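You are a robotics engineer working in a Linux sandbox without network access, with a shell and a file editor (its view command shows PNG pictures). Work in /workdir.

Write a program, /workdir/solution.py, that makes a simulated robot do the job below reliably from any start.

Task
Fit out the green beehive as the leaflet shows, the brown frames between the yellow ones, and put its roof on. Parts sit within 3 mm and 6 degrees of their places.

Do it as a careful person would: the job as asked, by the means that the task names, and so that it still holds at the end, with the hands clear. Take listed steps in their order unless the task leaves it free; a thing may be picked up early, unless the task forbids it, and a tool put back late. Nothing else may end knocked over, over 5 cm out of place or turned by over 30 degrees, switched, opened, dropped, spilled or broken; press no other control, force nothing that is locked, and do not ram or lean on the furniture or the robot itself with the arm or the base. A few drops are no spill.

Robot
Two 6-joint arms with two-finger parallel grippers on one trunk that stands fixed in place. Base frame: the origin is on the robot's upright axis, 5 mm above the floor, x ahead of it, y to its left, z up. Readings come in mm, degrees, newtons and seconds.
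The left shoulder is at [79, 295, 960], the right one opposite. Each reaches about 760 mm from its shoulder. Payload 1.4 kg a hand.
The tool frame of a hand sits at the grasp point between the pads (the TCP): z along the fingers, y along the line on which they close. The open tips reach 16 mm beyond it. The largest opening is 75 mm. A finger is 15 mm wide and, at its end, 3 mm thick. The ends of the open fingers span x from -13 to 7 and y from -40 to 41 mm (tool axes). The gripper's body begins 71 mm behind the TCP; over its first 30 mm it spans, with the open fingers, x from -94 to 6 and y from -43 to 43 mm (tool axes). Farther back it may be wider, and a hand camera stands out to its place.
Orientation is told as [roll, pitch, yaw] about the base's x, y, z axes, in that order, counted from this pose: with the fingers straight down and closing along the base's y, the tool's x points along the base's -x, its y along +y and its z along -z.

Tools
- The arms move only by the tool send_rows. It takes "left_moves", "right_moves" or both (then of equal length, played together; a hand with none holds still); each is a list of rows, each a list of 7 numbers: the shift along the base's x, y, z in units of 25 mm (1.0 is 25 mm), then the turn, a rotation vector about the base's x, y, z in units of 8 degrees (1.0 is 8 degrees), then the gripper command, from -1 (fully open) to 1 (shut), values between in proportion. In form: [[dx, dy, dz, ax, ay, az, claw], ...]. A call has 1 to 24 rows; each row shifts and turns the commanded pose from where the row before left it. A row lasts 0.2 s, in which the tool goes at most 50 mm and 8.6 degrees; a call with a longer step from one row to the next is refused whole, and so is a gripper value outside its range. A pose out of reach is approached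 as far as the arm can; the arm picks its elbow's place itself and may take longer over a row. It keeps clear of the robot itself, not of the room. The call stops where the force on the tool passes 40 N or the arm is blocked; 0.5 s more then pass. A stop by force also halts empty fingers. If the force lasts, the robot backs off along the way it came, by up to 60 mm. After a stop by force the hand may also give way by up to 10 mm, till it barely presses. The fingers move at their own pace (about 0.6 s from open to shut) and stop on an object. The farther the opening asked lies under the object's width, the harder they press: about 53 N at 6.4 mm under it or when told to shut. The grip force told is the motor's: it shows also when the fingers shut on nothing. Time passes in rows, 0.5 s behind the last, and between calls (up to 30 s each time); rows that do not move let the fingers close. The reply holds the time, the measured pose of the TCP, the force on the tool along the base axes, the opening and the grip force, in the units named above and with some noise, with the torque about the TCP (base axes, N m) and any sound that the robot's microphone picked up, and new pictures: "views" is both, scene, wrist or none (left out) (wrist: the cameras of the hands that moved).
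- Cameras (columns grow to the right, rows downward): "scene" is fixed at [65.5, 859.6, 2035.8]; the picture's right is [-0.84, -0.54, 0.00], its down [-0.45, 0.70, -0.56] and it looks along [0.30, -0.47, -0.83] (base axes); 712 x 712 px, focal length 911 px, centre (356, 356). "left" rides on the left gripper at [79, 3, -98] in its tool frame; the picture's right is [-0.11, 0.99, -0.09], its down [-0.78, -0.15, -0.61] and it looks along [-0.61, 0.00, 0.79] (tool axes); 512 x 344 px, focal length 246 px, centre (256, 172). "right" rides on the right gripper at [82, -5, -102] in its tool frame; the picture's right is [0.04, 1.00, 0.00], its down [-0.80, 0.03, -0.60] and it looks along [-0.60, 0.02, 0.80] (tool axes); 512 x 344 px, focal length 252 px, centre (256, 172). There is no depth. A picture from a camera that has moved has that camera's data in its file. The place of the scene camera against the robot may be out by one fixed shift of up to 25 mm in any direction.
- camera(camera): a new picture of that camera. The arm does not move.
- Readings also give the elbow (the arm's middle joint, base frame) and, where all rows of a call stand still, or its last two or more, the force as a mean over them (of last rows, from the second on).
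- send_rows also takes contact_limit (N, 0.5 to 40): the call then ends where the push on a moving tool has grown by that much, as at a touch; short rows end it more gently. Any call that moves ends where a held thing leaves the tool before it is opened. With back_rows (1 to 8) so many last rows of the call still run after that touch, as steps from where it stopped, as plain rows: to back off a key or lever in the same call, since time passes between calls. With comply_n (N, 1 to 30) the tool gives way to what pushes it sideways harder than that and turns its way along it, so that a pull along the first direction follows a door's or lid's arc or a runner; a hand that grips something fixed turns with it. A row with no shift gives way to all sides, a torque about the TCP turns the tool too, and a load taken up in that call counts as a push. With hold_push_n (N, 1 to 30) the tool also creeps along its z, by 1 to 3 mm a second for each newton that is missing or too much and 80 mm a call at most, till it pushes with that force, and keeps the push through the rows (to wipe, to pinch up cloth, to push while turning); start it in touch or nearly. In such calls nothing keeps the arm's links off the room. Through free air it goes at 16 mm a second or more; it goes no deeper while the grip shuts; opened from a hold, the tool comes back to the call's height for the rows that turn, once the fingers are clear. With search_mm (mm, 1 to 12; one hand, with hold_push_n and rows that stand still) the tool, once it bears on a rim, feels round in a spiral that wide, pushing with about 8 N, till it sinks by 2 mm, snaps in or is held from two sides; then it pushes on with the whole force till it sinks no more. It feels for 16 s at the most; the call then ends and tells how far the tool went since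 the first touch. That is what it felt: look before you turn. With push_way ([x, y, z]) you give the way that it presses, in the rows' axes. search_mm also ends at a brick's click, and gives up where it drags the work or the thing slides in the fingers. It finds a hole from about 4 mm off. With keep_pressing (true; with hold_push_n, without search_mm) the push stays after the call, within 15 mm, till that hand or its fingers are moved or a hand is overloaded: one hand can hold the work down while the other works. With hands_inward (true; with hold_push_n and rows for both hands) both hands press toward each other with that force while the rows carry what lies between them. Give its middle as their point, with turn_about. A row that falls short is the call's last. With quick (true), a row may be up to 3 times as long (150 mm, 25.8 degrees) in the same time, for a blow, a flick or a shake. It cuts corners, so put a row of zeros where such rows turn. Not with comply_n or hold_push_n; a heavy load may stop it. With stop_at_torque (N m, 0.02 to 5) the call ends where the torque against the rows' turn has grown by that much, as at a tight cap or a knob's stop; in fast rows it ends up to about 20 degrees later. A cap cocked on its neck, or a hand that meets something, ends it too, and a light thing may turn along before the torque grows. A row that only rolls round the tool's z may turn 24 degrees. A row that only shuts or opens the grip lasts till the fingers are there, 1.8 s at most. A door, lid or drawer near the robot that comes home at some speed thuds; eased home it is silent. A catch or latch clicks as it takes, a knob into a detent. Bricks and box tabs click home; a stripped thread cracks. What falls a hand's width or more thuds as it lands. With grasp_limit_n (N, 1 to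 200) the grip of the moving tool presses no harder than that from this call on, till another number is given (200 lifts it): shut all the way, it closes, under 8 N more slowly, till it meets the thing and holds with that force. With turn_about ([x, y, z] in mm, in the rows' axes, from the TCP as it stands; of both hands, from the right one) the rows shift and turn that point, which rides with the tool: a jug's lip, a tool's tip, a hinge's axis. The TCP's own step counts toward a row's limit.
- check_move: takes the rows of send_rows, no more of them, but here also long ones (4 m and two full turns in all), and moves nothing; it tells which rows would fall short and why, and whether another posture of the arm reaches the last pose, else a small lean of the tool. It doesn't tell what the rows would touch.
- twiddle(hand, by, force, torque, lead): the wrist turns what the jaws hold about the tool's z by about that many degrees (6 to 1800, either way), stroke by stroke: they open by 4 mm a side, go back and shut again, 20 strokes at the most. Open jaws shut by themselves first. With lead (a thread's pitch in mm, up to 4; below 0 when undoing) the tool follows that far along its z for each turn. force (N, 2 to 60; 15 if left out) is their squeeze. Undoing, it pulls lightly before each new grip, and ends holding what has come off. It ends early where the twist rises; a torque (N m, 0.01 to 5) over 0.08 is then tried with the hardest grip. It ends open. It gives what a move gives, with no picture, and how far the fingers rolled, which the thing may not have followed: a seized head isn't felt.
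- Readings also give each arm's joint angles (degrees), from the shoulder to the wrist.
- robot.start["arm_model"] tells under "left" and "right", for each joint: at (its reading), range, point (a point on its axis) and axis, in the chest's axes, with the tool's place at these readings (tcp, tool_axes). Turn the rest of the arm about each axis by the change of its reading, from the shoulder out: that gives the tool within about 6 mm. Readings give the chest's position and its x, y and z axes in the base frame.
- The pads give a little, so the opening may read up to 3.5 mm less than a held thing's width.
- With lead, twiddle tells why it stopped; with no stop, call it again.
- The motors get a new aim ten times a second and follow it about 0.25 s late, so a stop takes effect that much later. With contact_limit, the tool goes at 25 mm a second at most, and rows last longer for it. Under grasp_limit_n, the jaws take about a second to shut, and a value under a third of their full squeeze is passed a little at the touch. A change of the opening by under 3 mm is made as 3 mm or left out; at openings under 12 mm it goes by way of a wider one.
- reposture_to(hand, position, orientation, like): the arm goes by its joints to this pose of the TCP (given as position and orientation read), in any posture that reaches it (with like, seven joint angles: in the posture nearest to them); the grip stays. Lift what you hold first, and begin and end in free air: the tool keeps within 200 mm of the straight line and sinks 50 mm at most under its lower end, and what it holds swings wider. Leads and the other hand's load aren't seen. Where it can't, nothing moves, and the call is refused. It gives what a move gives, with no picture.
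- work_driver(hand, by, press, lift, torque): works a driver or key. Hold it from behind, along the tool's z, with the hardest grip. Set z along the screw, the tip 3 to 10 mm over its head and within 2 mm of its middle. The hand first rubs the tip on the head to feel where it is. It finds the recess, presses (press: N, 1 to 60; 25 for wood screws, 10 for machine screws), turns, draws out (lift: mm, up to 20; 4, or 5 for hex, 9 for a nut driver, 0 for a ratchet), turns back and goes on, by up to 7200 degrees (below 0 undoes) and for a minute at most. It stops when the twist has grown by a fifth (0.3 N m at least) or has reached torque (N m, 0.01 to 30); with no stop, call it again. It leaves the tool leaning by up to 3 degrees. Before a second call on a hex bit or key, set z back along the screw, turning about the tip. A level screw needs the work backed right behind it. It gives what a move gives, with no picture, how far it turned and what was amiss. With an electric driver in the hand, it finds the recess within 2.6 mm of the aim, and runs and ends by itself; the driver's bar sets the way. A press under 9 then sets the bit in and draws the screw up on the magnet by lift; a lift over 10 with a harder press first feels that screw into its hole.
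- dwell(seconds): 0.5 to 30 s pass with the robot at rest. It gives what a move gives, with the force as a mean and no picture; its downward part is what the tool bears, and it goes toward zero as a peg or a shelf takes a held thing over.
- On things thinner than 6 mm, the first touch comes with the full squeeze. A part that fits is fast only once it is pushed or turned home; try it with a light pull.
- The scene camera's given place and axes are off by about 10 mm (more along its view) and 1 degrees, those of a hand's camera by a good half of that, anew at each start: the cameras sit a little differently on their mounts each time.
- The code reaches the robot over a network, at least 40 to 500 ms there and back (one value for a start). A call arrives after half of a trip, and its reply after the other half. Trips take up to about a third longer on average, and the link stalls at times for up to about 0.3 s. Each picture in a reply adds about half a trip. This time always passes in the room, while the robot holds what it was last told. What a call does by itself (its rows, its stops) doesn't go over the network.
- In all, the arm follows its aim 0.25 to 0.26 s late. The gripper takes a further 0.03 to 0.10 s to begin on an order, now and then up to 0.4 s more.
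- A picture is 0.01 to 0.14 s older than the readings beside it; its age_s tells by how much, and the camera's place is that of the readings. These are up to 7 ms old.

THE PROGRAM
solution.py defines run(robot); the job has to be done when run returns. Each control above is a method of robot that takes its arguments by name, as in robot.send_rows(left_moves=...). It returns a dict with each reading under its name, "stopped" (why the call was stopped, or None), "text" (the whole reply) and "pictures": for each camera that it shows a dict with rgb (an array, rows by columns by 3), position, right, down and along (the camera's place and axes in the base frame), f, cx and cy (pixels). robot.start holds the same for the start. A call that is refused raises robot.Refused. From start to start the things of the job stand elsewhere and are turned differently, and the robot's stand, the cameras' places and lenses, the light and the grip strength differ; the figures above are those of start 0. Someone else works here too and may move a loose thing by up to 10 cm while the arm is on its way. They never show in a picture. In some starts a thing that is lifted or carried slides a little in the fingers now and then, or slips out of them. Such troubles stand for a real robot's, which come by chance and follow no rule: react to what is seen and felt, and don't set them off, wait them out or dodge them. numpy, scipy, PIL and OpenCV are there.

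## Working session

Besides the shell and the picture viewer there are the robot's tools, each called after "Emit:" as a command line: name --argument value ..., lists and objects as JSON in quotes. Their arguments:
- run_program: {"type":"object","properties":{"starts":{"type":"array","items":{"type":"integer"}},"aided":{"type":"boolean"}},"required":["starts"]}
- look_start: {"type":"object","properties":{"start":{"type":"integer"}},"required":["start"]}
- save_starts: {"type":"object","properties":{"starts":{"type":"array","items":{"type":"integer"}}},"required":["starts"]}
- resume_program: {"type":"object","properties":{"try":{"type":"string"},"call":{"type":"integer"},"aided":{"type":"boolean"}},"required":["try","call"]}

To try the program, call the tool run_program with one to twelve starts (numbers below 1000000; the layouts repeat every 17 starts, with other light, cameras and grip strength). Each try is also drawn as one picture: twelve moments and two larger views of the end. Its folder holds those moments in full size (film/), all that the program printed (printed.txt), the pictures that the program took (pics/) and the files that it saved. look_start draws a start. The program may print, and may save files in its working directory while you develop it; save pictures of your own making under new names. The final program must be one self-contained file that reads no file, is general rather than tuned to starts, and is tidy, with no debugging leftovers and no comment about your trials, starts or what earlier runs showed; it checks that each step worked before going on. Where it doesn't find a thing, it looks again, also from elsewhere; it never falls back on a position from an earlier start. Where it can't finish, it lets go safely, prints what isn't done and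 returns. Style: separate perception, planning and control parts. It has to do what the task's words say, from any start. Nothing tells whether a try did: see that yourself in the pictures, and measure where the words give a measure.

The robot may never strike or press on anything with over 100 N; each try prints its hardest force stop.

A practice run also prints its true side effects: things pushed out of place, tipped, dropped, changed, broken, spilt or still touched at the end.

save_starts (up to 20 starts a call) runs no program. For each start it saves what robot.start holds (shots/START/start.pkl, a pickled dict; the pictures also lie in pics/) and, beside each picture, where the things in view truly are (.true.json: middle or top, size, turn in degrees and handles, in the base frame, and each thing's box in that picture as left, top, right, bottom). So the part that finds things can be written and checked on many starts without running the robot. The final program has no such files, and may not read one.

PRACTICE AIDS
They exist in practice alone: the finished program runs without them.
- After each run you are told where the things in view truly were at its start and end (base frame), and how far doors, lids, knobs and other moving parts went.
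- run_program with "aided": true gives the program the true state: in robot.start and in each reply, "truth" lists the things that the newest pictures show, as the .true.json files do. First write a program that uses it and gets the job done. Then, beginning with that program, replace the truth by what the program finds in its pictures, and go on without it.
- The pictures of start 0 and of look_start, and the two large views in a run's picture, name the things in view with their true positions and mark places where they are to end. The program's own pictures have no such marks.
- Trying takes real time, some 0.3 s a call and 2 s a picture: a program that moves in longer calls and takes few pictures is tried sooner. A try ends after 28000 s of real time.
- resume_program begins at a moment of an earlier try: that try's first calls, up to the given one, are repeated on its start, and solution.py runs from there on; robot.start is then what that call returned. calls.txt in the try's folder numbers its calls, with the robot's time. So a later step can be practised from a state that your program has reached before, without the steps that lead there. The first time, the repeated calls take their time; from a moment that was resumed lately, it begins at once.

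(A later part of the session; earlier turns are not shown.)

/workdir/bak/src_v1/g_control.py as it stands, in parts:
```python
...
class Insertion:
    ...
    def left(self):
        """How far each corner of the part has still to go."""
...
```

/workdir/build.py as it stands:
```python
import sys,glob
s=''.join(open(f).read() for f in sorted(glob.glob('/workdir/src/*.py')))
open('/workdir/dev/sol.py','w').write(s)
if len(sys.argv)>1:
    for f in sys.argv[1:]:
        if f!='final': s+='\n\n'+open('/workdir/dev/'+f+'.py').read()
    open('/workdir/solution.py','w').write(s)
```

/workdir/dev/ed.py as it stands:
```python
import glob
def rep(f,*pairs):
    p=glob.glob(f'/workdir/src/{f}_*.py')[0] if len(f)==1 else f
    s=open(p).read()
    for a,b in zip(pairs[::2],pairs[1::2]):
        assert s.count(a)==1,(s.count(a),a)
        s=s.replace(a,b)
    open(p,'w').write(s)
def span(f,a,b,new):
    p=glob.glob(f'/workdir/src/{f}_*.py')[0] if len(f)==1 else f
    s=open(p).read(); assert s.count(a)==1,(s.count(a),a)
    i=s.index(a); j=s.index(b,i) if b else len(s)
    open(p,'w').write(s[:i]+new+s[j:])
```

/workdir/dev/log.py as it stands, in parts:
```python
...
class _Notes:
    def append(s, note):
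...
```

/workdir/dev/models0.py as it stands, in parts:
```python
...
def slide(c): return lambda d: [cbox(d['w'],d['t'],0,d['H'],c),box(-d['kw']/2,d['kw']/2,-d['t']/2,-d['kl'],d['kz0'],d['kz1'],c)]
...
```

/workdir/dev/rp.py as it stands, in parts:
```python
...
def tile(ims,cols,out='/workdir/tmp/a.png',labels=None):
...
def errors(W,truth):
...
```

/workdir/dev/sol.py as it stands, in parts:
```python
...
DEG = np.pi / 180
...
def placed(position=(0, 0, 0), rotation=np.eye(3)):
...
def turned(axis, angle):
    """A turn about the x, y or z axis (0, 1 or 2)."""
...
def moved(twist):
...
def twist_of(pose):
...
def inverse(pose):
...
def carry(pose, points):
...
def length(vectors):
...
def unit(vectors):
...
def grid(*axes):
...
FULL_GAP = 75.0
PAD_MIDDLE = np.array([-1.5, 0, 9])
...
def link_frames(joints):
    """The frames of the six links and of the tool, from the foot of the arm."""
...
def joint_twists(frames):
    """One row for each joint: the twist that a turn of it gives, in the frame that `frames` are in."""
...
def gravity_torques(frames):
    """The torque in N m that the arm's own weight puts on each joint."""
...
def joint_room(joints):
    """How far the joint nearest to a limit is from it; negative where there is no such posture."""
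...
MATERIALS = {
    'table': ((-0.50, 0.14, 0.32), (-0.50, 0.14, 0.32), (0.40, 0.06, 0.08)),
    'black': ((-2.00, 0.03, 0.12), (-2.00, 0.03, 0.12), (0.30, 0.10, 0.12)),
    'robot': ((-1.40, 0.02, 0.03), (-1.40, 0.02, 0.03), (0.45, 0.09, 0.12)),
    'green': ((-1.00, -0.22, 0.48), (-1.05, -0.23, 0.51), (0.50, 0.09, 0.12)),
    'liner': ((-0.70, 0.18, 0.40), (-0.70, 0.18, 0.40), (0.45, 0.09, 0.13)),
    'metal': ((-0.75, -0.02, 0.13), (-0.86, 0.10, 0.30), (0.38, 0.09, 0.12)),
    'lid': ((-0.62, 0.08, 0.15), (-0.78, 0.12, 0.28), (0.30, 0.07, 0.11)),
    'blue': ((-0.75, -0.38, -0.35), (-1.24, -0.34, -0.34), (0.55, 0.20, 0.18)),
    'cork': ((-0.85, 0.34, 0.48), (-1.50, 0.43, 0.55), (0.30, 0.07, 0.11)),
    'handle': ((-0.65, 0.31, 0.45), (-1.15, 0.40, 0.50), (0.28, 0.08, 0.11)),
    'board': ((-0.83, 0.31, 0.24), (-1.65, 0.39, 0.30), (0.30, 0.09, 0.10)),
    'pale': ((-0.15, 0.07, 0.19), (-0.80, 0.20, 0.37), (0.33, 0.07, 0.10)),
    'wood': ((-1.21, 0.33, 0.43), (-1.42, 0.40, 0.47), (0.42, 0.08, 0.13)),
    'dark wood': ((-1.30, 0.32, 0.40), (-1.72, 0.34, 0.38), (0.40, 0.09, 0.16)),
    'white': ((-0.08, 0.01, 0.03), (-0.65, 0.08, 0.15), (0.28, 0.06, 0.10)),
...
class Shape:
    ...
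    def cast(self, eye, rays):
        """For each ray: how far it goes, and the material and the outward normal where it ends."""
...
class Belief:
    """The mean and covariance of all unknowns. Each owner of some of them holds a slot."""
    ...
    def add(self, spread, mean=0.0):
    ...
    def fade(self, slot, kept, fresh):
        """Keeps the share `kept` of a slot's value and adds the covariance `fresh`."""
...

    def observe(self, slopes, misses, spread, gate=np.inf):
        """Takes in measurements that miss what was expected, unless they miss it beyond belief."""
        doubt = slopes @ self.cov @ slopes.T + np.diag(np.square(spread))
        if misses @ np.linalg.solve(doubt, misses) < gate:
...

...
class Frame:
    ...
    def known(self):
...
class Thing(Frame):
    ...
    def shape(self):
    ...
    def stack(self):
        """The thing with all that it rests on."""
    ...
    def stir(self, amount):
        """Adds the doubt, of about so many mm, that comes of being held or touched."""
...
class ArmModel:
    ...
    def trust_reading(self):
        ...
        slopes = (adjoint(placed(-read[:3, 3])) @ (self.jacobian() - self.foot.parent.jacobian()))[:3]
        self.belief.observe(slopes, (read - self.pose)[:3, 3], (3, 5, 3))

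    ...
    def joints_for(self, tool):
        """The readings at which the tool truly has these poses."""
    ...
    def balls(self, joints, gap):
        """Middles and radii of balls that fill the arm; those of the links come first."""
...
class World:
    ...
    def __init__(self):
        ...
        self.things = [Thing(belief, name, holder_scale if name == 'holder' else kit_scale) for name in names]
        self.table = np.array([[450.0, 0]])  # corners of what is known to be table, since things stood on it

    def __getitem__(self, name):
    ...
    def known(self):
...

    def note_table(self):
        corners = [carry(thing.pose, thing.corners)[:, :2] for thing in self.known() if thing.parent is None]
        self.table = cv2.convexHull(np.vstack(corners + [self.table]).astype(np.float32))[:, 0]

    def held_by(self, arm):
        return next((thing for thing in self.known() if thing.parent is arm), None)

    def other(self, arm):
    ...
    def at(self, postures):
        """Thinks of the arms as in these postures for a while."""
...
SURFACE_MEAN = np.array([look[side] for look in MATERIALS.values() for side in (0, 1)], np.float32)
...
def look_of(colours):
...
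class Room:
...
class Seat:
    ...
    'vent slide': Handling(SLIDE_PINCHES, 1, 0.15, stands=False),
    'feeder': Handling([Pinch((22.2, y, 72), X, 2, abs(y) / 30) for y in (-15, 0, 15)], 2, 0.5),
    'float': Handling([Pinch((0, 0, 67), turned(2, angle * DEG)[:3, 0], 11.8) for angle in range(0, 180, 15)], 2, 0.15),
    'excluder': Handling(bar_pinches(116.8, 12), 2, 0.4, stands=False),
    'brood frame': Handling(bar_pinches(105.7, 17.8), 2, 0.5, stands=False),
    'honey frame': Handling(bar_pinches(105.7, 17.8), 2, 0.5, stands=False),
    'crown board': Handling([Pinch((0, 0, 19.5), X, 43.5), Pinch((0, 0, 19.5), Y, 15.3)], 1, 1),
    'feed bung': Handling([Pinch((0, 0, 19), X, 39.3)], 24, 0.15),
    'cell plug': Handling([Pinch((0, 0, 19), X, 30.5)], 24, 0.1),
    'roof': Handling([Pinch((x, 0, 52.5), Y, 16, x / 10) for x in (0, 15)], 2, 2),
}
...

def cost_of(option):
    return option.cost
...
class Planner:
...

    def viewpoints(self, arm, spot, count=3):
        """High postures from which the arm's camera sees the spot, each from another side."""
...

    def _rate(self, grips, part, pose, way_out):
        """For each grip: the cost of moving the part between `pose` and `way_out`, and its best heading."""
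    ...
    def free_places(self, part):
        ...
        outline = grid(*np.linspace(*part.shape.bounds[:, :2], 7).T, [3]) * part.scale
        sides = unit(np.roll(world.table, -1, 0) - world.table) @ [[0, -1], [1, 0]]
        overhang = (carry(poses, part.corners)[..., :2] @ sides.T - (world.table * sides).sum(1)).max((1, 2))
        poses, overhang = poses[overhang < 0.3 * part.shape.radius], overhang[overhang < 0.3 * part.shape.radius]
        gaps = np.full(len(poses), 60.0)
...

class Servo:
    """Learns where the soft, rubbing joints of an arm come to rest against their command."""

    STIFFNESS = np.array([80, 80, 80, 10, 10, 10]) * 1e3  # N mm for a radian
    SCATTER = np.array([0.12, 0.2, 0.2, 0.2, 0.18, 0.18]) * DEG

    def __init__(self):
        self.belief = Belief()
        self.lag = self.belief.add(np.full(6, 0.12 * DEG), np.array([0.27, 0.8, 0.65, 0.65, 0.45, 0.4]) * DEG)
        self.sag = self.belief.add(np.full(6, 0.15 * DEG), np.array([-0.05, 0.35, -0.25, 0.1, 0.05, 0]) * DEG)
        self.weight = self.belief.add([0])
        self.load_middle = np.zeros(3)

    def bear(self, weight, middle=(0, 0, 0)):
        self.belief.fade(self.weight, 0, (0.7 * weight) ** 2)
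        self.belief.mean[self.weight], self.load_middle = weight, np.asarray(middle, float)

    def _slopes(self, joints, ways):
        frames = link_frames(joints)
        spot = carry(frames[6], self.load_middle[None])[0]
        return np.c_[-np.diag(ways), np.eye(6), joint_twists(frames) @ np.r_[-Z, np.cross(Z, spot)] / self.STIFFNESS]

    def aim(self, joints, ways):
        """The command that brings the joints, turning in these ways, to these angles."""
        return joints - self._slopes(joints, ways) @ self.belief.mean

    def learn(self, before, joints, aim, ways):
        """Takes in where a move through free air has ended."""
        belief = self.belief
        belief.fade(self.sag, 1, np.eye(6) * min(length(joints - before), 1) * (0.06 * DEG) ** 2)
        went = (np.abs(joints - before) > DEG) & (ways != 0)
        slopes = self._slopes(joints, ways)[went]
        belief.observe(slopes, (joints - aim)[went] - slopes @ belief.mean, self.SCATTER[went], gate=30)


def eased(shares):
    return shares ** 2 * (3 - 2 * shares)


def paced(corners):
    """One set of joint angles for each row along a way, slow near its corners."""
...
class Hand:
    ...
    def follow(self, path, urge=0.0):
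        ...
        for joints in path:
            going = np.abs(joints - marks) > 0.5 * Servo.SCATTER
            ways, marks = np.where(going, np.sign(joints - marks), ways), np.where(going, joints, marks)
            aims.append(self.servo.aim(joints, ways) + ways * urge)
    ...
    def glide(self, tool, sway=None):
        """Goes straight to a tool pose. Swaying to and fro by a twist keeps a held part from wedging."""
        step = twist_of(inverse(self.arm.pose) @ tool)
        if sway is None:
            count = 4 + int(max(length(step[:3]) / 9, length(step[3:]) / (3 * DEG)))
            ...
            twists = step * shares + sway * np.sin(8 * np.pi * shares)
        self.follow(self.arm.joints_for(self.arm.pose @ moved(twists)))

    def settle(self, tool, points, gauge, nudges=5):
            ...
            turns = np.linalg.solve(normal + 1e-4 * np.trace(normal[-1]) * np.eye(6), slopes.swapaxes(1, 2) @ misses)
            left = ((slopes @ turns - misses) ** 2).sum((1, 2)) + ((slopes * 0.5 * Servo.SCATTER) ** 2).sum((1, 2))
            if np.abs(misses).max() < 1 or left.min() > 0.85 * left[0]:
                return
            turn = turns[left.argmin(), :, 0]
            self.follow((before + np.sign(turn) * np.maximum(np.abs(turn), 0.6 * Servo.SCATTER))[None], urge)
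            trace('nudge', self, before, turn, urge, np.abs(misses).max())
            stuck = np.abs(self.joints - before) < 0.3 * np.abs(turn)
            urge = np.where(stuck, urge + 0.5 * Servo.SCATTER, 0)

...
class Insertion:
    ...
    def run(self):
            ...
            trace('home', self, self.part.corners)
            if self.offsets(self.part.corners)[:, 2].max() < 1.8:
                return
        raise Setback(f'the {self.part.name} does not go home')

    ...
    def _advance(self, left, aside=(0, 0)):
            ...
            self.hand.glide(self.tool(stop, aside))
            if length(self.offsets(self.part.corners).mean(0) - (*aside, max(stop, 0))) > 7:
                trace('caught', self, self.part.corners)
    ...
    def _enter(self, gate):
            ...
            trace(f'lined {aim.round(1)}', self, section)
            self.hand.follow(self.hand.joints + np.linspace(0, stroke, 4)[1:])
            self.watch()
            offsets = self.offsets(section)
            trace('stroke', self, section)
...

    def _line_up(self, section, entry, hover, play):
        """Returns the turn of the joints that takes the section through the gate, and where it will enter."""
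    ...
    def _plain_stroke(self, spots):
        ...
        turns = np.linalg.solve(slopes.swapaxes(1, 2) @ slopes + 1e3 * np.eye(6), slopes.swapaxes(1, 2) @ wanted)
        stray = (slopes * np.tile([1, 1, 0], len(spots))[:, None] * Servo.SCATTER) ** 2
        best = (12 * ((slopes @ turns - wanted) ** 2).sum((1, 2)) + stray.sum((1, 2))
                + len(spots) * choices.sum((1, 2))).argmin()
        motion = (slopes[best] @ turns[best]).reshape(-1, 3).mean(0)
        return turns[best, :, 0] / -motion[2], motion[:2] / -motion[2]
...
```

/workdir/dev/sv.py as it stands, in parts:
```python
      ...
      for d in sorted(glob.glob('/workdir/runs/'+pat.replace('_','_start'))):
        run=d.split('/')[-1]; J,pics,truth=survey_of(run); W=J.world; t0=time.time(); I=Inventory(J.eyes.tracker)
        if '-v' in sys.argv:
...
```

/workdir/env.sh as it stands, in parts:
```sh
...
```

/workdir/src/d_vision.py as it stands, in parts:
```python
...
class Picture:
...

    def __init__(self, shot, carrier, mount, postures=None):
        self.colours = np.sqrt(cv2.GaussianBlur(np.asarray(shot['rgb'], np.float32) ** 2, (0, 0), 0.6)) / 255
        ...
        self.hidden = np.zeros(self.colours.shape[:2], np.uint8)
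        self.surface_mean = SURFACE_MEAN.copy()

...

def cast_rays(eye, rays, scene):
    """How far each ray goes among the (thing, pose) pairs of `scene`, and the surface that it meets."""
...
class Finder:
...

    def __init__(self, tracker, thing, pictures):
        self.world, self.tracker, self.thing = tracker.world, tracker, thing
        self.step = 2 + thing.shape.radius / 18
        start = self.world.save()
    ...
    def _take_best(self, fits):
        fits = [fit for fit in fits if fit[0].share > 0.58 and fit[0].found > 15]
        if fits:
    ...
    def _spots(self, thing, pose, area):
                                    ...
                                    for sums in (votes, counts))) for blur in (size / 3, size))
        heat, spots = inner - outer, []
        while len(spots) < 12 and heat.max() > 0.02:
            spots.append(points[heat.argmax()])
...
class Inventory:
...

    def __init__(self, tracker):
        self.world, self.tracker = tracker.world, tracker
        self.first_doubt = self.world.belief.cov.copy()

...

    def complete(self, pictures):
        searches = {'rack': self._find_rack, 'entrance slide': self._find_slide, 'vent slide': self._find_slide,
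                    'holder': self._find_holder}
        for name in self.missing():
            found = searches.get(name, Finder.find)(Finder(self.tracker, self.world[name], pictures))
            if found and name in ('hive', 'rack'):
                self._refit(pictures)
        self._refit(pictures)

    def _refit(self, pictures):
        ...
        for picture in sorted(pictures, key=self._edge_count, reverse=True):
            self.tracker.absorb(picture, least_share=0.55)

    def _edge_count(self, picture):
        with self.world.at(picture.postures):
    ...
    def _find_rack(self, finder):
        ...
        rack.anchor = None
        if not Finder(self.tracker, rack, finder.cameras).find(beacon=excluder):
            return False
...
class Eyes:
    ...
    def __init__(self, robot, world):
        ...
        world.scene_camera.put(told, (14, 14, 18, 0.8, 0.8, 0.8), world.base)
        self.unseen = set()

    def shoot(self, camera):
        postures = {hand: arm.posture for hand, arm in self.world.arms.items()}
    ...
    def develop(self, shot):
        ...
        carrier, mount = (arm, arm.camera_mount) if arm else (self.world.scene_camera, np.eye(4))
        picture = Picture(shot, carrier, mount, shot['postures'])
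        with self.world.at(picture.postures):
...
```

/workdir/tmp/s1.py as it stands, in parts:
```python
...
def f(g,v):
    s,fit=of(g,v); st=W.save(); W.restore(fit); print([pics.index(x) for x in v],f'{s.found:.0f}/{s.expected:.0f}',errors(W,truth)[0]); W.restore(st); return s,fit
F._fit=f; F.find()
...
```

```bash
cd /workdir && . ./env.sh && cd dev && python - <<'E'
from ed import rep, span
rep('c','''    def observe(self, slopes, misses, spread, gate=np.inf):''','''    def observe(self, slopes, misses, noise, gate=np.inf):''',
'''slopes.T + np.diag(np.square(spread))''','''slopes.T + noise''',
'''(read - self.pose)[:3, 3], (3, 5, 3))''','''(read - self.pose)[:3, 3], np.diag([3, 5, 3]) ** 2)''')
span('g','class Servo:','def eased','''class Servo:
    """Learns where the soft, rubbing joints of an arm come to rest against their command."""

    STIFFNESS = np.array([80, 80, 80, 10, 10, 10])  # N m for a radian
    FRICTION = np.array([0.38, 0.25, 0.21, 0.095, 0.087, 0.07])  # N m
    LOAD_FRICTION = np.array([0.1, 0.1, 0.1, 0, 0, 0])
    JERK = np.array([0.07, 0.1, 0.08, 0.18, 0.15, 0.14]) * DEG
    AIMING_ERROR = 0.85

    def __init__(self):
        self.belief = Belief()
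        self.friction = self.belief.add(np.full(6, 0.15), 1)
        self.sag = self.belief.add(np.full(6, 0.1 * DEG), (0, 0.13 * DEG, 0, 0, 0, 0))
        self.weight = self.belief.add([0])
        self.load_middle = np.zeros(3)

    def bear(self, weight, middle=(0, 0, 0)):
        self.belief.fade(self.weight, 0, (0.4 * weight) ** 2)
        self.belief.mean[self.weight], self.load_middle = weight, np.asarray(middle, float)

    @classmethod
    def scatter(cls, joints):
        """In columns: the chance errors with which a move ends, as turns of the joints."""
        return np.c_[np.diag(cls.JERK), cls.AIMING_ERROR * np.linalg.inv(joint_twists(link_frames(joints)).T)[:, :3]]

    def _slopes(self, joints, ways):
        frames = link_frames(joints)
        friction = self.FRICTION + self.LOAD_FRICTION * np.abs(gravity_torques(frames))
        levers = joint_twists(frames) @ np.r_[-Z, np.cross(Z, carry(frames[6], self.load_middle[None])[0])] / 1e3
        return np.c_[-np.diag(ways * friction / self.STIFFNESS), np.eye(6), levers / self.STIFFNESS]

    def aim(self, joints, ways):
        """The command that brings the joints, turning in these ways, to these angles."""
        return joints - self._slopes(joints, ways) @ self.belief.mean

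    def learn(self, before, joints, aim, ways):
        """Takes in where a move through free air has ended."""
        belief = self.belief
        belief.fade(self.sag, 1, np.eye(6) * min(length(joints - before), 1) * (0.04 * DEG) ** 2)
        went = (joints - before) * ways > 0.8 * DEG
        slopes, scatter = self._slopes(joints, ways)[went], 1.3 * self.scatter(joints)[went]
        belief.observe(slopes, (joints - aim)[went] - slopes @ belief.mean, scatter @ scatter.T, gate=16)


''')
rep('g','> 0.5 * Servo.SCATTER\n','> 0.7 * Servo.JERK\n',
'''        self.follow(self.arm.joints_for(self.arm.pose @ moved(twists)))
''','''        aim, ways = self.follow(self.arm.joints_for(self.arm.pose @ moved(twists)))
        if sway is None:
            self.servo.learn(before, self.joints, aim, ways)
''',
'''        step = twist_of(inverse(self.arm.pose) @ tool)
''','''        before, step = self.joints, twist_of(inverse(self.arm.pose) @ tool)
''',
'''            left = ((slopes @ turns - misses) ** 2).sum((1, 2)) + ((slopes * 0.5 * Servo.SCATTER) ** 2).sum((1, 2))
''','''            left = squares(slopes @ turns - misses) + 0.3 * squares(slopes @ Servo.scatter(before))
''',
'0.6 * Servo.SCATTER))[None]','0.8 * Servo.JERK))[None]','urge + 0.5 * Servo.SCATTER','urge + 0.6 * Servo.JERK',
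'''def eased(shares):''','''def squares(matrices):
    return (matrices ** 2).sum((1, 2))


def eased(shares):''',
'''        stray = (slopes * np.tile([1, 1, 0], len(spots))[:, None] * Servo.SCATTER) ** 2
        best = (12 * ((slopes @ turns - wanted) ** 2).sum((1, 2)) + stray.sum((1, 2))
                + len(spots) * choices.sum((1, 2))).argmin()
''','''        stray = slopes * np.tile([1, 1, 0], len(spots))[:, None] @ Servo.scatter(self.hand.joints)
        best = (12 * squares(slopes @ turns - wanted) + squares(stray) + 0.5 * len(spots) * squares(choices)).argmin()
''',
'''            if self.offsets(self.part.corners)[:, 2].max() < 1.8:
                return
''','''            left = self.offsets(self.part.corners)[:, 2]
            if left.mean() + left.min() < 3:
                return
''',
'''max(stop, 0))) > 7:''','''max(stop, 0))) > 9:''',
'''            self.hand.follow(self.hand.joints + np.linspace(0, stroke, 4)[1:])
            self.watch()
''','''            self._thrust(stroke, section, distance - 3)
            self.watch()
''',
'''    def _line_up(self''','''    def _thrust(self, stroke, section, enough):
        """Turns the joints by the stroke, and once more with some urge if friction has left them short."""
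        goal = self.hand.joints + stroke
        for urge in (0, 3 * Servo.JERK):
            rest = (goal - self.hand.joints) * (stroke != 0)
            self.hand.follow(self.hand.joints + np.linspace(0, rest, 4)[1:], urge)
            if self.offsets(section)[:, 2].max() < enough:
                return

    def _line_up(self''')
rep('e',"for y in (-15, 0, 15)], 2, 0.5)","for y in (-15, 0, 15)], 2, 0.6)","12), 2, 0.4,","12), 2, 0.3,","Y, 15.3)], 1, 1)","Y, 15.3)], 1, 1.3)","(0, 15)], 2, 2)","(0, 15)], 2, 3.2)")
span('e','    def viewpoints(self','    def _rate(self','''    def _outlooks(self, room, spot, eyes, margin):
        """Free postures from which the arm's camera looks at the spot, and the directions in which it looks."""
        along = unit(spot - eyes)
        right = unit(np.cross(along, self.random.normal(size=eyes.shape)))
        cameras = placed(eyes, np.stack([right, np.cross(along, right), along], -1)) @ turned(0, -16 * DEG)
        joints = room.arm.joints_for(cameras @ inverse(room.arm.camera_mount))
        good = np.flatnonzero(joint_room(joints) > 5 * DEG)[:600]
        if len(good):
            good = good[room.clearance(joints[good]) > margin]
        return joints[good], eyes[good]

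    def viewpoints(self, arm, spot, count=3):
        """High postures from which the arm's camera sees the spot, each from another side."""
        load = self.world.held_by(arm)
        room = Room(self.world, arm, arm.posture.gap, load and (load, load.local_pose), in_transit=True)
        eyes = spot * (1, 1, 0) + self.random.normal(size=(2500, 3)) * (130, 130, 30) + (-60, 0, 370)
        joints, eyes = self._outlooks(room, spot, eyes, 35)
        scene, back = [(thing, thing.pose) for thing in self.world.known() if thing is not load], unit(eyes - spot)
        worth, chosen = back[:, 2] ** 2 * np.where(cast_rays(spot + 20 * Z, back, scene)[0] > 1e3, 1, 0.3), []
        while len(chosen) < count and worth.max(initial=0) > 0:
            chosen.append(joints[worth.argmax()])
            worth *= np.minimum(length(back - back[worth.argmax()]) / 0.8, 1)
        return chosen

    def lookout(self, move):
        """A posture from which the idle arm sees the part go into its seat across the other camera's view."""
        part, worker, arm = move.part, move.grip.arm, self.world.other(move.grip.arm)
        poses = placed(np.outer((0, 0.25, 0.6, 1), move.seat.exit(self.world))) @ move.pose
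        tools = poses @ inverse(part.local_pose)
        middles, radii = worker.balls(np.nan_to_num(worker.joints_for(np.r_[tools, backed_off(tools[:1])])), FULL_GAP)
        room = Room(self.world, arm, arm.posture.gap, in_transit=True)
        room.other = np.vstack(middles[:, radii > 7]), np.tile(radii[radii > 7], len(middles))
        spot = carry(tools[1], PAD_MIDDLE[None])[0] - 25 * Z
        backs = unit(self.random.normal(size=(9000, 3)) * (1, 1, 0.3) + 1.1 * Z)
        joints, eyes = self._outlooks(room, spot, spot + backs * self.random.uniform(200, 520, (9000, 1)), 32)
        aside = length(np.cross(unit(eyes - spot), unit((tools[1] @ worker.camera_mount)[:3, 3] - spot)))
        worth = aside ** 2 / np.maximum(length(eyes - spot), 200 + part.shape.radius)
        best = np.argsort(-worth)[:60]
        scene = [(thing, thing.pose) for thing in self.world.known() if thing is not part]
        points = carry(poses[1], part.shape.edge_points[::12] * part.scale)
        worth = [worth[i] * in_sight(eyes[i], points, scene, middles[1], radii).mean() for i in best]
        return joints[best[np.argmax(worth)]] if worth else None

''')
rep('e','''def cost_of(option):''','''def in_sight(eye, points, scene, middles, radii):
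    """Which points neither the things of the scene nor some balls hide from an eye."""
    rays, depths = unit(points - eye), length(points - eye)
    nearest = np.clip((middles - eye) @ rays.T, 0, depths)[..., None] * rays + eye
    return (cast_rays(eye, rays, scene)[0] > depths - 3) & (length(nearest - middles[:, None]) > radii[:, None] + 4).all(0)


def cost_of(option):''',
'"""Free postures from which the arm\'s camera looks at the spot, and the directions in which it looks."""','"""The free postures that put the arm\'s camera at one of the eyes, turned to the spot; and those eyes."""')
E
cd ..; python build.py; cat dev/tworld.py; cat tmp/tw.sh; cat tmp/pf.py
```

```text
import os; os.environ["OPENBLAS_NUM_THREADS"]="1"; os.environ["OMP_NUM_THREADS"]="1"
import sys,json,glob,pickle,time; sys.path.insert(0,'/workdir/dev')
from sol import *
np.set_printoptions(precision=2, suppress=True, linewidth=170)
NAMES={'hive box':'hive','hive roof':'roof','syrup feeder':'feeder','cork float':'float','queen excluder':'excluder','frame rest':'rack','slide holder':'holder'}
def truth_of(s):
    truth=[]
    for f in glob.glob(f'/workdir/shots/{s}/pics/*.true.json'):
        for t in json.load(open(f))['things']:
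            if not any(u['centre']==t['centre'] for u in truth): truth.append(t)
    return truth
def true_world(s):
    r=pickle.load(open(f'/workdir/shots/{s}/start.pkl','rb')); truth=truth_of(s); W=World()
    T={t['name']:t for t in truth}; table=T['hive box']['foot_top_z'][0]; sc=T['hive box']['size'][0]/246
    W.belief.mean[W.base.slot][2]=740-table; W.belief.mean[W['hive'].scale_slot]=sc
    for h,a in W.arms.items():
        a.take_posture(Posture(read_joints(r,h),75)); a.camera_mount=inverse(placed(SHOULDERS[h])@read_tool(r,h))@read_camera(r['pictures'][h])
    for t in truth:
        n=NAMES.get(t['name'],t['name'])
        if n not in SHAPES or 'slide' in n: continue
        b=W['any frame'] if 'frame' in n else W[n]; b.name=n
        b.put(placed(np.array(t['centre'])-table*Z)@turned(2,t['yaw']*DEG)@placed(-b.shape.middle*sc),np.zeros(6))
        if n not in('excluder','brood frame','honey frame'): b.anchor[2,3]=0
    if not W['rack'].known: W['rack'].put(W['excluder'].pose@placed(-W['excluder'].pose[2,3]*Z),np.zeros(6))
    for b in W.known():
        if 'frame' in b.name or b.name=='excluder': b.put(b.pose,np.zeros(6),W['rack'])
    if not W['holder'].known and 'entrance slide' in T and 'vent slide' in T:
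        a,b=np.array(T['entrance slide']['centre']),np.array(T['vent slide']['centre']); d=a-b
        W['holder'].put(placed((a+b)/2*[1,1,0])@turned(2,np.arctan2(d[1],d[0]))@placed((0,5.5,0)),np.zeros(6))
    if W['holder'].known:
        for n,x in(('entrance slide',30),('vent slide',-30)):
            P=placed(np.array(T[n]['centre'])-table*Z)@turned(2,T[n]['yaw']*DEG)@placed(-W[n].shape.middle*sc) if n in T else W['holder'].pose@placed((x,4.5,6))
            W[n].put(P,np.zeros(6),W['holder'])
    return W
if __name__=='__main__':
  tilt=lambda g: f"{g.arm.hand[0]}{np.degrees(np.arctan2(-g.tool[2,0],-g.tool[2,2])):.0f}"
  for s in eval(sys.argv[1]):
    W=true_world(s); W.note_table(); P=Planner(W); done=[]; out=[]; t0=time.time()
    for seat in SEATS:
        c=[t for t in W.named(seat.part) if t not in done and t.known]; o=''
        if not c: out.append('?'); continue
        for k in range(4):
            m=P.next_move(c,seat)
            if m is None: o+='XXX'; break
            c=[m.part]; o+=tilt(m.grip)
            if m.seat: o+=f'/{m.cost:.0f}'; break
            if m.taker:
                o+='H'; a=m.taker.arm; a.take_posture(Posture(a.joints_for(m.pose@m.taker.tool),m.taker.width-1)); m.part.put(m.pose,np.zeros(6),a)
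            else: o+='T'; m.part.put(m.pose,np.zeros(6))
        out.append(o); part=c[0]
        part.put(seat.pose(W),np.zeros(6),W[seat.host]); done.append(part)
    print(str(s).rjust(2),' '.join(o.ljust(11) for o in out),round(time.time()-t0),flush=True)
(python dev/tworld.py "range($1,$1+9)" > tmp/o1 2>&1 &  python dev/tworld.py "range($1+9,$1+17)" > tmp/o2 2>&1; wait; echo "   landing     entr        vent        feeder      float       excl        brood       brood       honey       honey       crown       bung        plug        roof"; cat tmp/o1 tmp/o2)
import sys; sys.path.insert(0,'/workdir/dev')
from tworld import *
tilt=lambda g: f"{g.arm.hand[0]}{np.degrees(np.arctan2(-g.tool[2,0],-g.tool[2,2])):.0f}w{g.width:.0f}"
def setup(s,k):
    W=true_world(s); W.note_table(); P=Planner(W); done=[]
    for seat in SEATS[:k]:
        c=sorted([t for t in W.named(seat.part) if t not in done],key=lambda t:length(t.middle-W.arms['right'].foot.pose[:3,3]))[0]; c.put(seat.pose(W),np.zeros(6),W[seat.host]); done.append(c)
    seat=SEATS[k]; part=[t for t in W.named(seat.part) if t not in done][0]
    return W,P,seat,part
if __name__=='__main__':
  for a in sys.argv[1:]:
    s,k=map(int,a.split(':')); W,P,seat,part=setup(s,k)
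    grips=[g for arm in W.arms.values() for g in all_grips(arm,part)]
    def summary():
        g=sorted(P._givers(part),key=cost_of); m=sorted(P._into_seat(grips,part,seat),key=cost_of)
        return len(g),g and (tilt(g[0]),round(float(g[0].cost),1)),len(m),m and (tilt(m[0].grip),round(float(m[0].cost),1))
    base=summary(); print(a,part.name,part.middle.round(),[round(length((part.middle-x.foot.pose[:3,3])[:2])) for x in W.arms.values()],*base)
    for t in W.known():
        if t.parent is None and t is not part and t.name in HANDLING:
            an=t.anchor; t.anchor=None; r=summary(); t.anchor=an
            if r!=base: print('    without',t.name,*r)
```

```bash
cd /workdir && . ./env.sh && cd dev && python - <<'E'
from ed import rep, span
rep('h','''        arm, seat, host = part.parent, move.seat, self.world[move.seat.host]

        def watch():
            part.stir(0.3)
            for thing in host.stack:
                thing.stir(0.2 if thing.parent else 0.6)
            self.confirm(arm, part, host.stack[-1])

        self.bring(part, placed(seat.exit(self.world)) @ move.pose, host.stack[-1])
''','''        arm, seat, host = part.parent, move.seat, self.world[move.seat.host]
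        self.bring(part, placed(seat.exit(self.world)) @ move.pose, host.stack[-1])
        helpers = self.post_lookout(move)

        def watch():
            part.stir(0.3)
            for thing in host.stack:
                thing.stir(0.2 if thing.parent else 0.6)
            for helper in helpers:
                self.eyes.look(helper, [part] + host.stack)
            self.confirm(arm, part, host.stack[-1])

''','''        self.eyes.look(arm, part.stack)
''','''        for watcher in helpers + [arm]:
            self.eyes.look(watcher, part.stack)
''','''    def insert(self, part, move):''','''    def post_lookout(self, move):
        """Brings the idle arm's camera to where it can watch. Returns that arm in a list, or an empty list."""
        idle, joints = self.world.other(move.grip.arm), self.planner.lookout(move)
        trace('lookout', joints is not None and (joints / DEG).round())
        if joints is not None:
            with suppress(Setback):
                self.hands[idle].set_gap(4)
                self.travel(idle, joints)
                return [idle]
        return []

    def insert(self, part, move):''')
E
cd ..; python build.py; cat > tmp/s2.py <<'E'
import sys; sys.path.insert(0,'/workdir/dev')
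from sv import *
run,name=sys.argv[1].replace('_','_start'),sys.argv[2]
J,pics,truth=survey_of(run); W=J.world; T=J.eyes.tracker; I=Inventory(T); of=Finder._fit
u=[u for u in truth if NAMES.get(u['name'],u['name'])==name][0]; print('true',u['centre'],u['yaw'])
def f(self,g,v):
    s,fit=of(self,g,v)
    if self.thing.name==name: print(g[:2,3].round(),round(np.degrees(np.arctan2(g[1,0],g[0,0]))),[pics.index(x) for x in v],f'{s.found:.0f}/{s.expected:.0f}',end=' | ')
    return s,fit
Finder._fit=f; I.complete(pics); p=carry(W.base.pose,np.array([u['centre']])); ims=[]
for q in pics:
    with W.at(q.postures):
        c=carry(inverse(q.pose),p)
        if q.shows(c)[0]: ims.append(cv2.resize(cv2.getRectSubPix((q.colours[...,::-1]*255).astype(np.uint8),(130,130),tuple(map(float,q.pixels(c)[0]))),None,fx=1.5,fy=1.5))
cv2.imwrite(sys.argv[3],np.hstack((ims+[ims[0]*0]*6)[:6]))
E
python tmp/s2.py 013_15 float tmp/b1.png | cut -c1-600 & python tmp/s2.py 010_20 holder tmp/b2.png | cut -c1-400; wait; python -c "
import cv2,numpy as np; cv2.imwrite('tmp/a.png',np.vstack([cv2.imread('tmp/b1.png'),cv2.imread('tmp/b2.png')]))"
```

```text
true [593.0, 129.0, 766.0] -105.0
[ 227. -296.] 90 [18, 11] 16/43 | [ 227. -296.] -90 [18, 11] 6/24 | [683. 346.] 120 [18, 6, 2, 0] 0/0 | [683. 346.] -60 [18, 6, 2, 0] 0/0 | [750. 321.] -120 [18, 6, 4, 1] 53/147 | [750. 321.] 60 [18, 6, 4, 1] 52/147 | [ 211. -164.] -30 [18, 11, 3, 2] 69/178 | [ 211. -164.] 150 [18, 11, 3, 2] 72/175 | [780. 280.] 105 [18, 6, 8, 4] 0/0 | [780. 280.] -75 [18, 6, 8, 4] 0/0 | [844. 255.] -120 [18, 6, 4, 13] 37/122 | [844. 255.] 60 [18, 6, 4, 13] 31/110 | [750.  92.] -120 [8, 18, 4, 5] 74/156 | [750.  92.] 60 [8, 18, 4, 5] 61/152 | [ 558. -319.] -120 [18, 17, 14, 15] 38/92 | [ 558. -319.] 60 [18, 17
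true [560.0, 298.0, 745.0] -179.0
[560. 307.] 165 [0, 5, 8, 7] 99/191 | [559. 303.] -15 [0, 5, 8, 7] 91/194 | 
```

View /workdir/tmp/a.png

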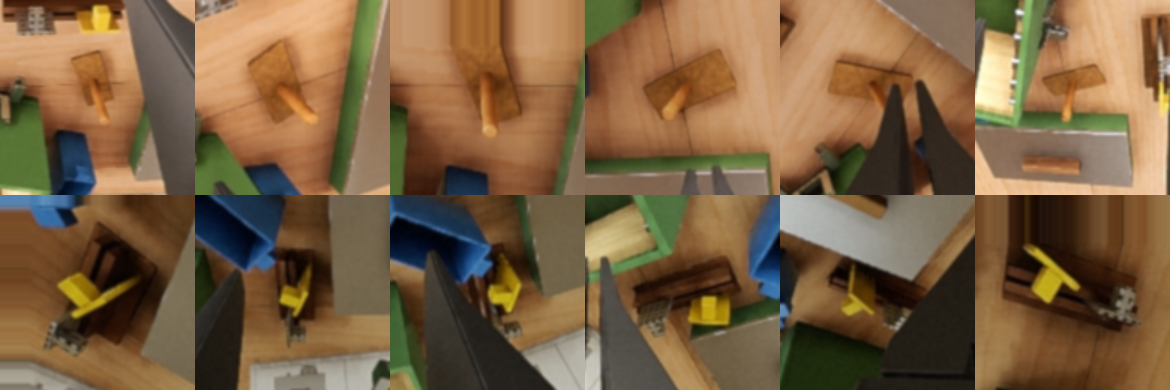

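```bash
cd /workdir && . ./env.sh && cat > tmp/s3.py <<'E'
import sys; sys.path.insert(0,'/workdir/dev')
from sv import *
run,name=sys.argv[1].replace('_','_start'),sys.argv[2]
J,pics,truth=survey_of(run); W=J.world; T=J.eyes.tracker; Inventory.ORDER=[n for n in Inventory.ORDER if n!=name]; I=Inventory(T); I.complete(pics)
u=[u for u in truth if NAMES.get(u['name'],u['name'])==name][0]; F=Finder(T,W[name],pics); e=np.median([e[1] for e in errors(W,truth) if not isinstance(e,str)],0)
p=carry(W.base.pose,np.array([u['centre']+e]))[0]; print('true',p)
if name=='float': print(np.array(F._spots(W[name],np.eye(4),WORK_AREA))[:,:2].round().tolist())
sc,pose,views=F._best_pose(p*(1,1,.1),np.eye(4)); print(sc,pose[:2,3],np.degrees(np.arctan2(pose[1,0],pose[0,0])),F._fit(pose,views)[0])
tp=placed(p*(1,1,0))@turned(2,u['yaw']*DEG); print('at truth',F._fit(tp,views)[0],F._fill(tp,views))
for q in views:
    pts=carry(tp,grid((-10,10),(-35,-25,25,35),[6.7]) if name=='float' else grid((-50,-20,0,20,50),(0,10),[28])); pts=pts[q.sees(pts,F.cameras[q],F.scene)]
    if len(pts): print(pics.index(q),np.median(q.looks_at(pts,F.cameras[q]),0),q.surface_mean[0])
E
python tmp/s3.py 013_15 float > tmp/o1 & python tmp/s3.py 010_20 holder > tmp/o2; wait; cat tmp/o1 tmp/o2
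```

```text
true [596.6  128.35  35.39]
[[710.0, 335.0], [750.0, 310.0], [200.0, -280.0], [785.0, 285.0], [200.0, -175.0], [855.0, 250.0], [755.0, 70.0], [490.0, -255.0], [585.0, -330.0], [580.0, -255.0], [200.0, -220.0], [570.0, -370.0]]
0.3165070392925769 [596.6 133.8] -105.0 Support(expected=np.float64(150.25), found=np.float64(85.69729746136294))
at truth Support(expected=np.float64(150.25), found=np.float64(86.4131044310424)) 0.7323625576723083
5 [-0.82  0.4   0.6 ] [-0.5   0.17  0.18]
2 [-0.81  0.42  0.63] [-0.5   0.22  0.25]
12 [-0.8   0.39  0.61] [-0.5   0.19  0.24]
8 [-0.85  0.41  0.62] [-0.5   0.21  0.22]
true [561.51 300.98  13.99]
0.27135292285049156 [555.15 298.5 ] -14.999999999999996 Support(expected=np.float64(146.25), found=np.float64(75.79193932374667))
at truth Support(expected=np.float64(196.0), found=np.float64(110.48285582867689)) 0.755890568393482
8 [-1.44  0.38  0.38] [-0.5   0.16  0.3 ]
9 [-1.73  0.38  0.31] [-0.5   0.09  0.21]
5 [-1.63  0.4   0.35] [-0.5   0.18  0.37]
7 [-1.48  0.33  0.28] [-0.5   0.17  0.31]
```

```bash
cd /workdir && . ./env.sh && cat > tmp/c1.py <<'E'
import sys; sys.path.insert(0,'/workdir/dev')
from sv import *
out={}
for d in sorted(glob.glob('/workdir/runs/01[23]_*')):
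    run=d.split('/')[-1]
    if run in('013_start13','012_start8') or not os.path.exists(d+'/notes.pkl'): continue
    J,pics,truth=survey_of(run); st=pickle.loads(zlib.decompress(pickle.load(open(d+'/notes.pkl','rb'))[2])); W=world_from(st); R={}
    for q in pics:
        q.carrier=W.arms[q.carrier.hand] if isinstance(q.carrier,ArmModel) else W.scene_camera
        with W.at(q.postures): cam=q.pose
        px=grid(range(6,q.size[0]-6,3),range(6,q.size[1]-6,3)); rays=q.rays(px); ok=q.shows(rays*200); px,rays=px[ok].astype(int),rays[ok]
        _,s,_=cast_rays(cam[:3,3],rays@cam[:3,:3].T,[(t,t.pose) for t in W.known()]); L=look_of(q.colours[px[:,1],px[:,0]])
        for k in np.unique(s):
            if k>1 and (s==k).sum()>5: R.setdefault((getattr(q.carrier,'hand','scene'),k),[]).append(np.median(L[s==k],0))
    for (c,k),v in R.items(): out[run,c,k]=np.median(v,0)
pickle.dump(out,open('/workdir/tmp/col.pkl','wb'))
E
python tmp/c1.py; cat > tmp/c2.py <<'E'
import sys,pickle,warnings; sys.path.insert(0,'/workdir/dev'); warnings.simplefilter('ignore')
from sol import *
np.set_printoptions(precision=2,suppress=True,linewidth=200)
O=pickle.load(open('/workdir/tmp/col.pkl','rb')); runs=sorted({k[0] for k in O}); A=np.full((len(runs),3,len(SURFACE_MEAN),3),np.nan)
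for (r,c,k),v in O.items(): A[runs.index(r),['left','right','scene'].index(c),k]=v
M=np.nanmedian(A[:,:2],(0,1)); E=A-M; cast=np.nanmedian(E,2); print(len(runs),'cast sd',np.nanstd(cast,(0,1)),'between cams',np.nanstd(cast[:,0]-cast[:,1],0)/1.41)
for i,n in enumerate(MATERIALS):
    if i>2: print(n.ljust(9),'up',M[2*i]-SURFACE_MEAN[2*i],'side',M[2*i+1]-SURFACE_MEAN[2*i+1],'sd',np.nanstd(E[:,:2,2*i],(0,1)),'after cast',np.nanstd((E-cast[:,:,None])[:,:2,2*i],(0,1)))
E
python tmp/c2.py
```

```text
18 cast sd [0.1  0.05 0.07] between cams [0.08 0.03 0.04]
green     up [ 0.2  -0.01 -0.03] side [ 0.02 -0.01  0.02] sd [0.2  0.05 0.07] after cast [0.15 0.04 0.04]
liner     up [-0.02 -0.01 -0.  ] side [-0.03  0.01  0.03] sd [0.15 0.05 0.08] after cast [0.12 0.02 0.03]
metal     up [-0.2   0.02  0.06] side [-0.11 -0.    0.01] sd [0.22 0.04 0.07] after cast [0.2  0.02 0.05]
lid       up [-0.04  0.04  0.02] side [ 0.2  -0.06 -0.1 ] sd [0.11 0.05 0.05] after cast [0.09 0.02 0.03]
blue      up [-0.08  0.06  0.01] side [ 0.13 -0.05 -0.04] sd [0.24 0.07 0.05] after cast [0.19 0.07 0.07]
cork      up [-0.02  0.04  0.  ] side [ 0.38 -0.1  -0.12] sd [0.17 0.06 0.1 ] after cast [0.11 0.02 0.06]
handle    up [-0.1   0.   -0.03] side [ 0.03 -0.01 -0.08] sd [0.11 0.07 0.07] after cast [0.06 0.03 0.05]
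board     up [ 0.05 -0.04 -0.03] side [ 0.41 -0.12 -0.05] sd [0.18 0.08 0.08] after cast [0.16 0.06 0.04]
pale      up [ 0.04 -0.01 -0.01] side [-0.2   0.03 -0.05] sd [0.09 0.05 0.06] after cast [0.07 0.02 0.04]
wood      up [ 0.07  0.   -0.02] side [ 0.18 -0.04 -0.04] sd [0.25 0.05 0.09] after cast [0.21 0.03 0.06]
dark wood up [0.03 0.04 0.05] side [0.22 0.02 0.01] sd [0.22 0.06 0.09] after cast [0.2  0.03 0.06]
white     up [0.01 0.01 0.01] side [ 0.16 -0.   -0.03] sd [0.08 0.04 0.04] after cast [0.07 0.02 0.04]
yellow    up [-0.02  0.01 -0.04] side [-0.02  0.02 -0.1 ] sd [0.11 0.06 0.18] after cast [0.08 0.03 0.15]
brown     up [ 0.04 -0.02 -0.01] side [ 0.16 -0.04 -0.04] sd [0.17 0.1  0.12] after cast [0.14 0.09 0.08]
any bar   up [nan nan nan] side [nan nan nan] sd [nan nan nan] after cast [nan nan nan]
comb      up [nan nan nan] side [ 0.09 -0.01 -0.01] sd [nan nan nan] after cast [nan nan nan]
grating   up [nan nan nan] side [ 0.11 -0.04 -0.08] sd [nan nan nan] after cast [nan nan nan]
vent      up [0.01 0.03 0.03] side [0.07 0.03 0.02] sd [0.12 0.04 0.05] after cast [0.09 0.02 0.04]
orange    up [ 0.08 -0.01 -0.14] side [ 0.03 -0.03 -0.17] sd [0.18 0.12 0.29] after cast [0.15 0.1  0.25]
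red       up [ 0.13 -0.02 -0.05] side [ 0.21 -0.11  0.02] sd [0.23 0.24 0.18] after cast [0.22 0.23 0.16]
```

```bash
cd /workdir && . ./env.sh && cd dev && python - <<'E'
from ed import rep, span
rep('b',"'cork': ((-0.85, 0.34, 0.48), (-1.50, 0.43, 0.55)","'cork': ((-0.85, 0.38, 0.49), (-1.35, 0.41, 0.52)",
"'dark wood': ((-1.30, 0.32, 0.40), (-1.72, 0.34, 0.38)","'dark wood': ((-1.30, 0.36, 0.42), (-1.60, 0.36, 0.38)",
"'green': ((-1.00, -0.22, 0.48)","'green': ((-0.85, -0.22, 0.46)","'lid': ((-0.62, 0.08, 0.15)","'lid': ((-0.65, 0.11, 0.17)",
"'board': ((-0.83, 0.31, 0.24), (-1.65, 0.39, 0.30)","'board': ((-0.80, 0.28, 0.22), (-1.55, 0.36, 0.29)")
rep('d','''    def __init__(self, shot, carrier, mount, postures=None):''','''    def __init__(self, shot, carrier, mount, postures=None, palette=SURFACE_MEAN):''',
'''self.surface_mean = SURFACE_MEAN.copy()''','''self.surface_mean = palette.copy()''',
'''def cast_rays(eye''','''def find_palette(world, pictures):
    """The looks of the surfaces to the camera that took the pictures. Those not seen get its colour cast."""
    scene, materials, shifts = [(thing, thing.pose) for thing in world.known()], [], []
    for picture in pictures:
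        with world.at(picture.postures):
            camera = picture.pose
        rays = picture.rays(grid(*(range(0, size, 4) for size in picture.size)))
        rays = rays[picture.shows(100 * rays)]
        surfaces = cast_rays(camera[:3, 3], rays @ camera[:3, :3].T, scene)[1]
        materials.append(surfaces // 2)
        shifts.append(picture.looks_at(100 * rays, np.eye(4))[:, 1:] - SURFACE_MEAN[surfaces, 1:])
    materials, shifts = np.concatenate(materials), np.vstack(shifts)
    own = {material: np.median(shifts[materials == material], 0) for material in range(1, len(MATERIALS))
           if (materials == material).sum() > 60}
    cast, palette = np.median([(0, 0), *own.values()], 0), SURFACE_MEAN.copy()
    palette[:, 1:] += np.repeat([0.3 * cast + 0.7 * own.get(index, cast) for index in range(len(MATERIALS))], 2, 0)
    return palette


def cast_rays(eye''',
'''        heat, spots = inner - outer, []
        while len(spots) < 12 and heat.max() > 0.02:''','''        heat, spots = (inner - outer) * np.interp(self.world.overhang(points), (30, 150), (1, 0.3)), []
        while len(spots) < 12 and heat.max() > 0.006:''',
'''    def __init__(self, tracker):
        self.world, self.tracker = tracker.world, tracker
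        self.first_doubt''','''    def __init__(self, eyes):
        self.eyes, self.world, self.tracker = eyes, eyes.world, eyes.tracker
        self.first_doubt''',
'''            self.tracker.absorb(picture, least_share=0.55)
''','''            self.tracker.absorb(picture, least_share=0.55)
        self.eyes.learn_colours(pictures)
''',
'''        for name in self.missing():
            found = searches.get(name, Finder.find)(Finder(self.tracker, self.world[name], pictures))
            if found and name in ('hive', 'rack'):
                self._refit(pictures)
''','''        for name in self.missing():
            found = searches.get(name, Finder.find)(Finder(self.tracker, self.world[name], pictures, least_share))
            self.world.note_table()
            if found and name in ('hive', 'rack'):
                self._refit(pictures)
''','def complete(self, pictures):','def complete(self, pictures, least_share):',
'''    def __init__(self, tracker, thing, pictures):
        self.world, self.tracker, self.thing = tracker.world, tracker, thing
''','''    def __init__(self, tracker, thing, pictures, least_share=0.58):
        self.world, self.tracker, self.thing, self.least_share = tracker.world, tracker, thing, least_share
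''','fit[0].share > 0.58 and','fit[0].share > self.least_share and',
'Finder(self.tracker, rack, finder.cameras).find','Finder(self.tracker, rack, finder.cameras, finder.least_share).find',
'''        self.unseen = set()

''','''        self.palettes, self.unseen = {}, set()

    def learn_colours(self, pictures):
        for carrier in {picture.carrier for picture in pictures}:
            taken = [picture for picture in pictures if picture.carrier is carrier]
            self.palettes[carrier] = find_palette(self.world, taken)
            for picture in taken:
                picture.surface_mean[2:] = self.palettes[carrier][2:]

''',"Picture(shot, carrier, mount, shot['postures'])","Picture(shot, carrier, mount, shot['postures'], self.palettes.get(carrier, SURFACE_MEAN))")
rep('c','''        self.table = np.array([[450.0, 0]])  # corners of what is known to be table, since things stood on it
''','''        self.table = np.array([[400.0, 0], [500, -200], [500, 200]])  # corners of what is known to be table
''','''    def held_by(self''','''    def overhang(self, points):
        """How far points lie beyond what is known to be table."""
        sides = unit(np.roll(self.table, -1, 0) - self.table) @ [[0, -1], [1, 0]]
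        return (points[..., :2] @ sides.T - (self.table * sides).sum(1)).max(-1)

    def held_by(self''','''    def note_table(self):
''','''    def note_table(self):
        """Wherever things stand, there is table."""
''')
rep('e','''        sides = unit(np.roll(world.table, -1, 0) - world.table) @ [[0, -1], [1, 0]]
        overhang = (carry(poses, part.corners)[..., :2] @ sides.T - (world.table * sides).sum(1)).max((1, 2))
''','''        overhang = world.overhang(carry(poses, part.corners)).max(1)
''')
rep('/workdir/dev/sv.py','Inventory(J.eyes.tracker)','Inventory(J.eyes)','I.complete(pics);',"""
        SH={}
        def tb(self,fits,o=Finder.__dict__.get('_o',Finder._take_best)):
            v=sorted({round(float(f[0].share),2) for f in fits})[::-1]; SH[self.thing.name[:5]]=v[:1]; return o(self,fits)
        Finder._o=tb.__defaults__[0]; Finder._take_best=tb
        I.complete(pics,0.58); print({k:v for k,v in SH.items() if not v or v[0]<.67},end=' ');""".lstrip())
E
cd ..; python build.py; python dev/sv.py 013_15 013_13 & python dev/sv.py 010_20 012_9; wait
```

```text
{'holde': [0.55]} 010_start20 46s med 0.4 holder MISSING
{'roof': [0.22], 'vent ': [0.65]} 013_start15 59s med 0.4 roof MISSING
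{'roof': [0.34], 'vent ': [0.66]} 012_start9 56s med 0.4 roof MISSING
{'entra': [0.66]} 013_start13 47s med 0.2 
```

```bash
cd /workdir && . ./env.sh && cd dev && python - <<'E'
from ed import rep, span
rep('d','''        heat, spots = (inner - outer) * np.interp(self.world.overhang(points), (30, 150), (1, 0.3)), []
''','''        # The more of the kit is known, the less likely the rest lies far outside of it.
        beyond = self.world.overhang(points) - 40 * (len(self.world.things) - len(self.scene))
        heat, spots = (inner - outer) * np.interp(beyond, (0, 100), (1, 0.3)), []
''','''        slides = self._slides()
        if not slides or not finder.find(spots=[np.mean([slide.middle for slide in slides], 0) * (1, 1, 0.3)]):
''','''        """The holder is dark, but it must be under the slides, so less evidence will do."""
        slides, finder.least_share = self._slides(), 0.42
        if not slides or not finder.find(spots=[np.mean([slide.middle for slide in slides], 0) * (1, 1, 0.3)]):
''')
E
cd ..; python build.py; (python dev/sv.py 013_15 '013_1[1-4]' '013_?' '011_*' > tmp/sv1.txt 2>&1 &) ; (python dev/sv.py  012_9 '010_*' '012_[0-8]' 012_10 > tmp/sv2.txt 2>&1 &); sleep 100; cat tmp/sv1.txt tmp/sv2.txt
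```

```text
{'vent ': [0.63]} 013_start15 47s med 0.3 
{} 013_start11 46s med 0.3 
{} 012_start9 41s med 0.4 
{} 010_start17 39s med 0.4 
```

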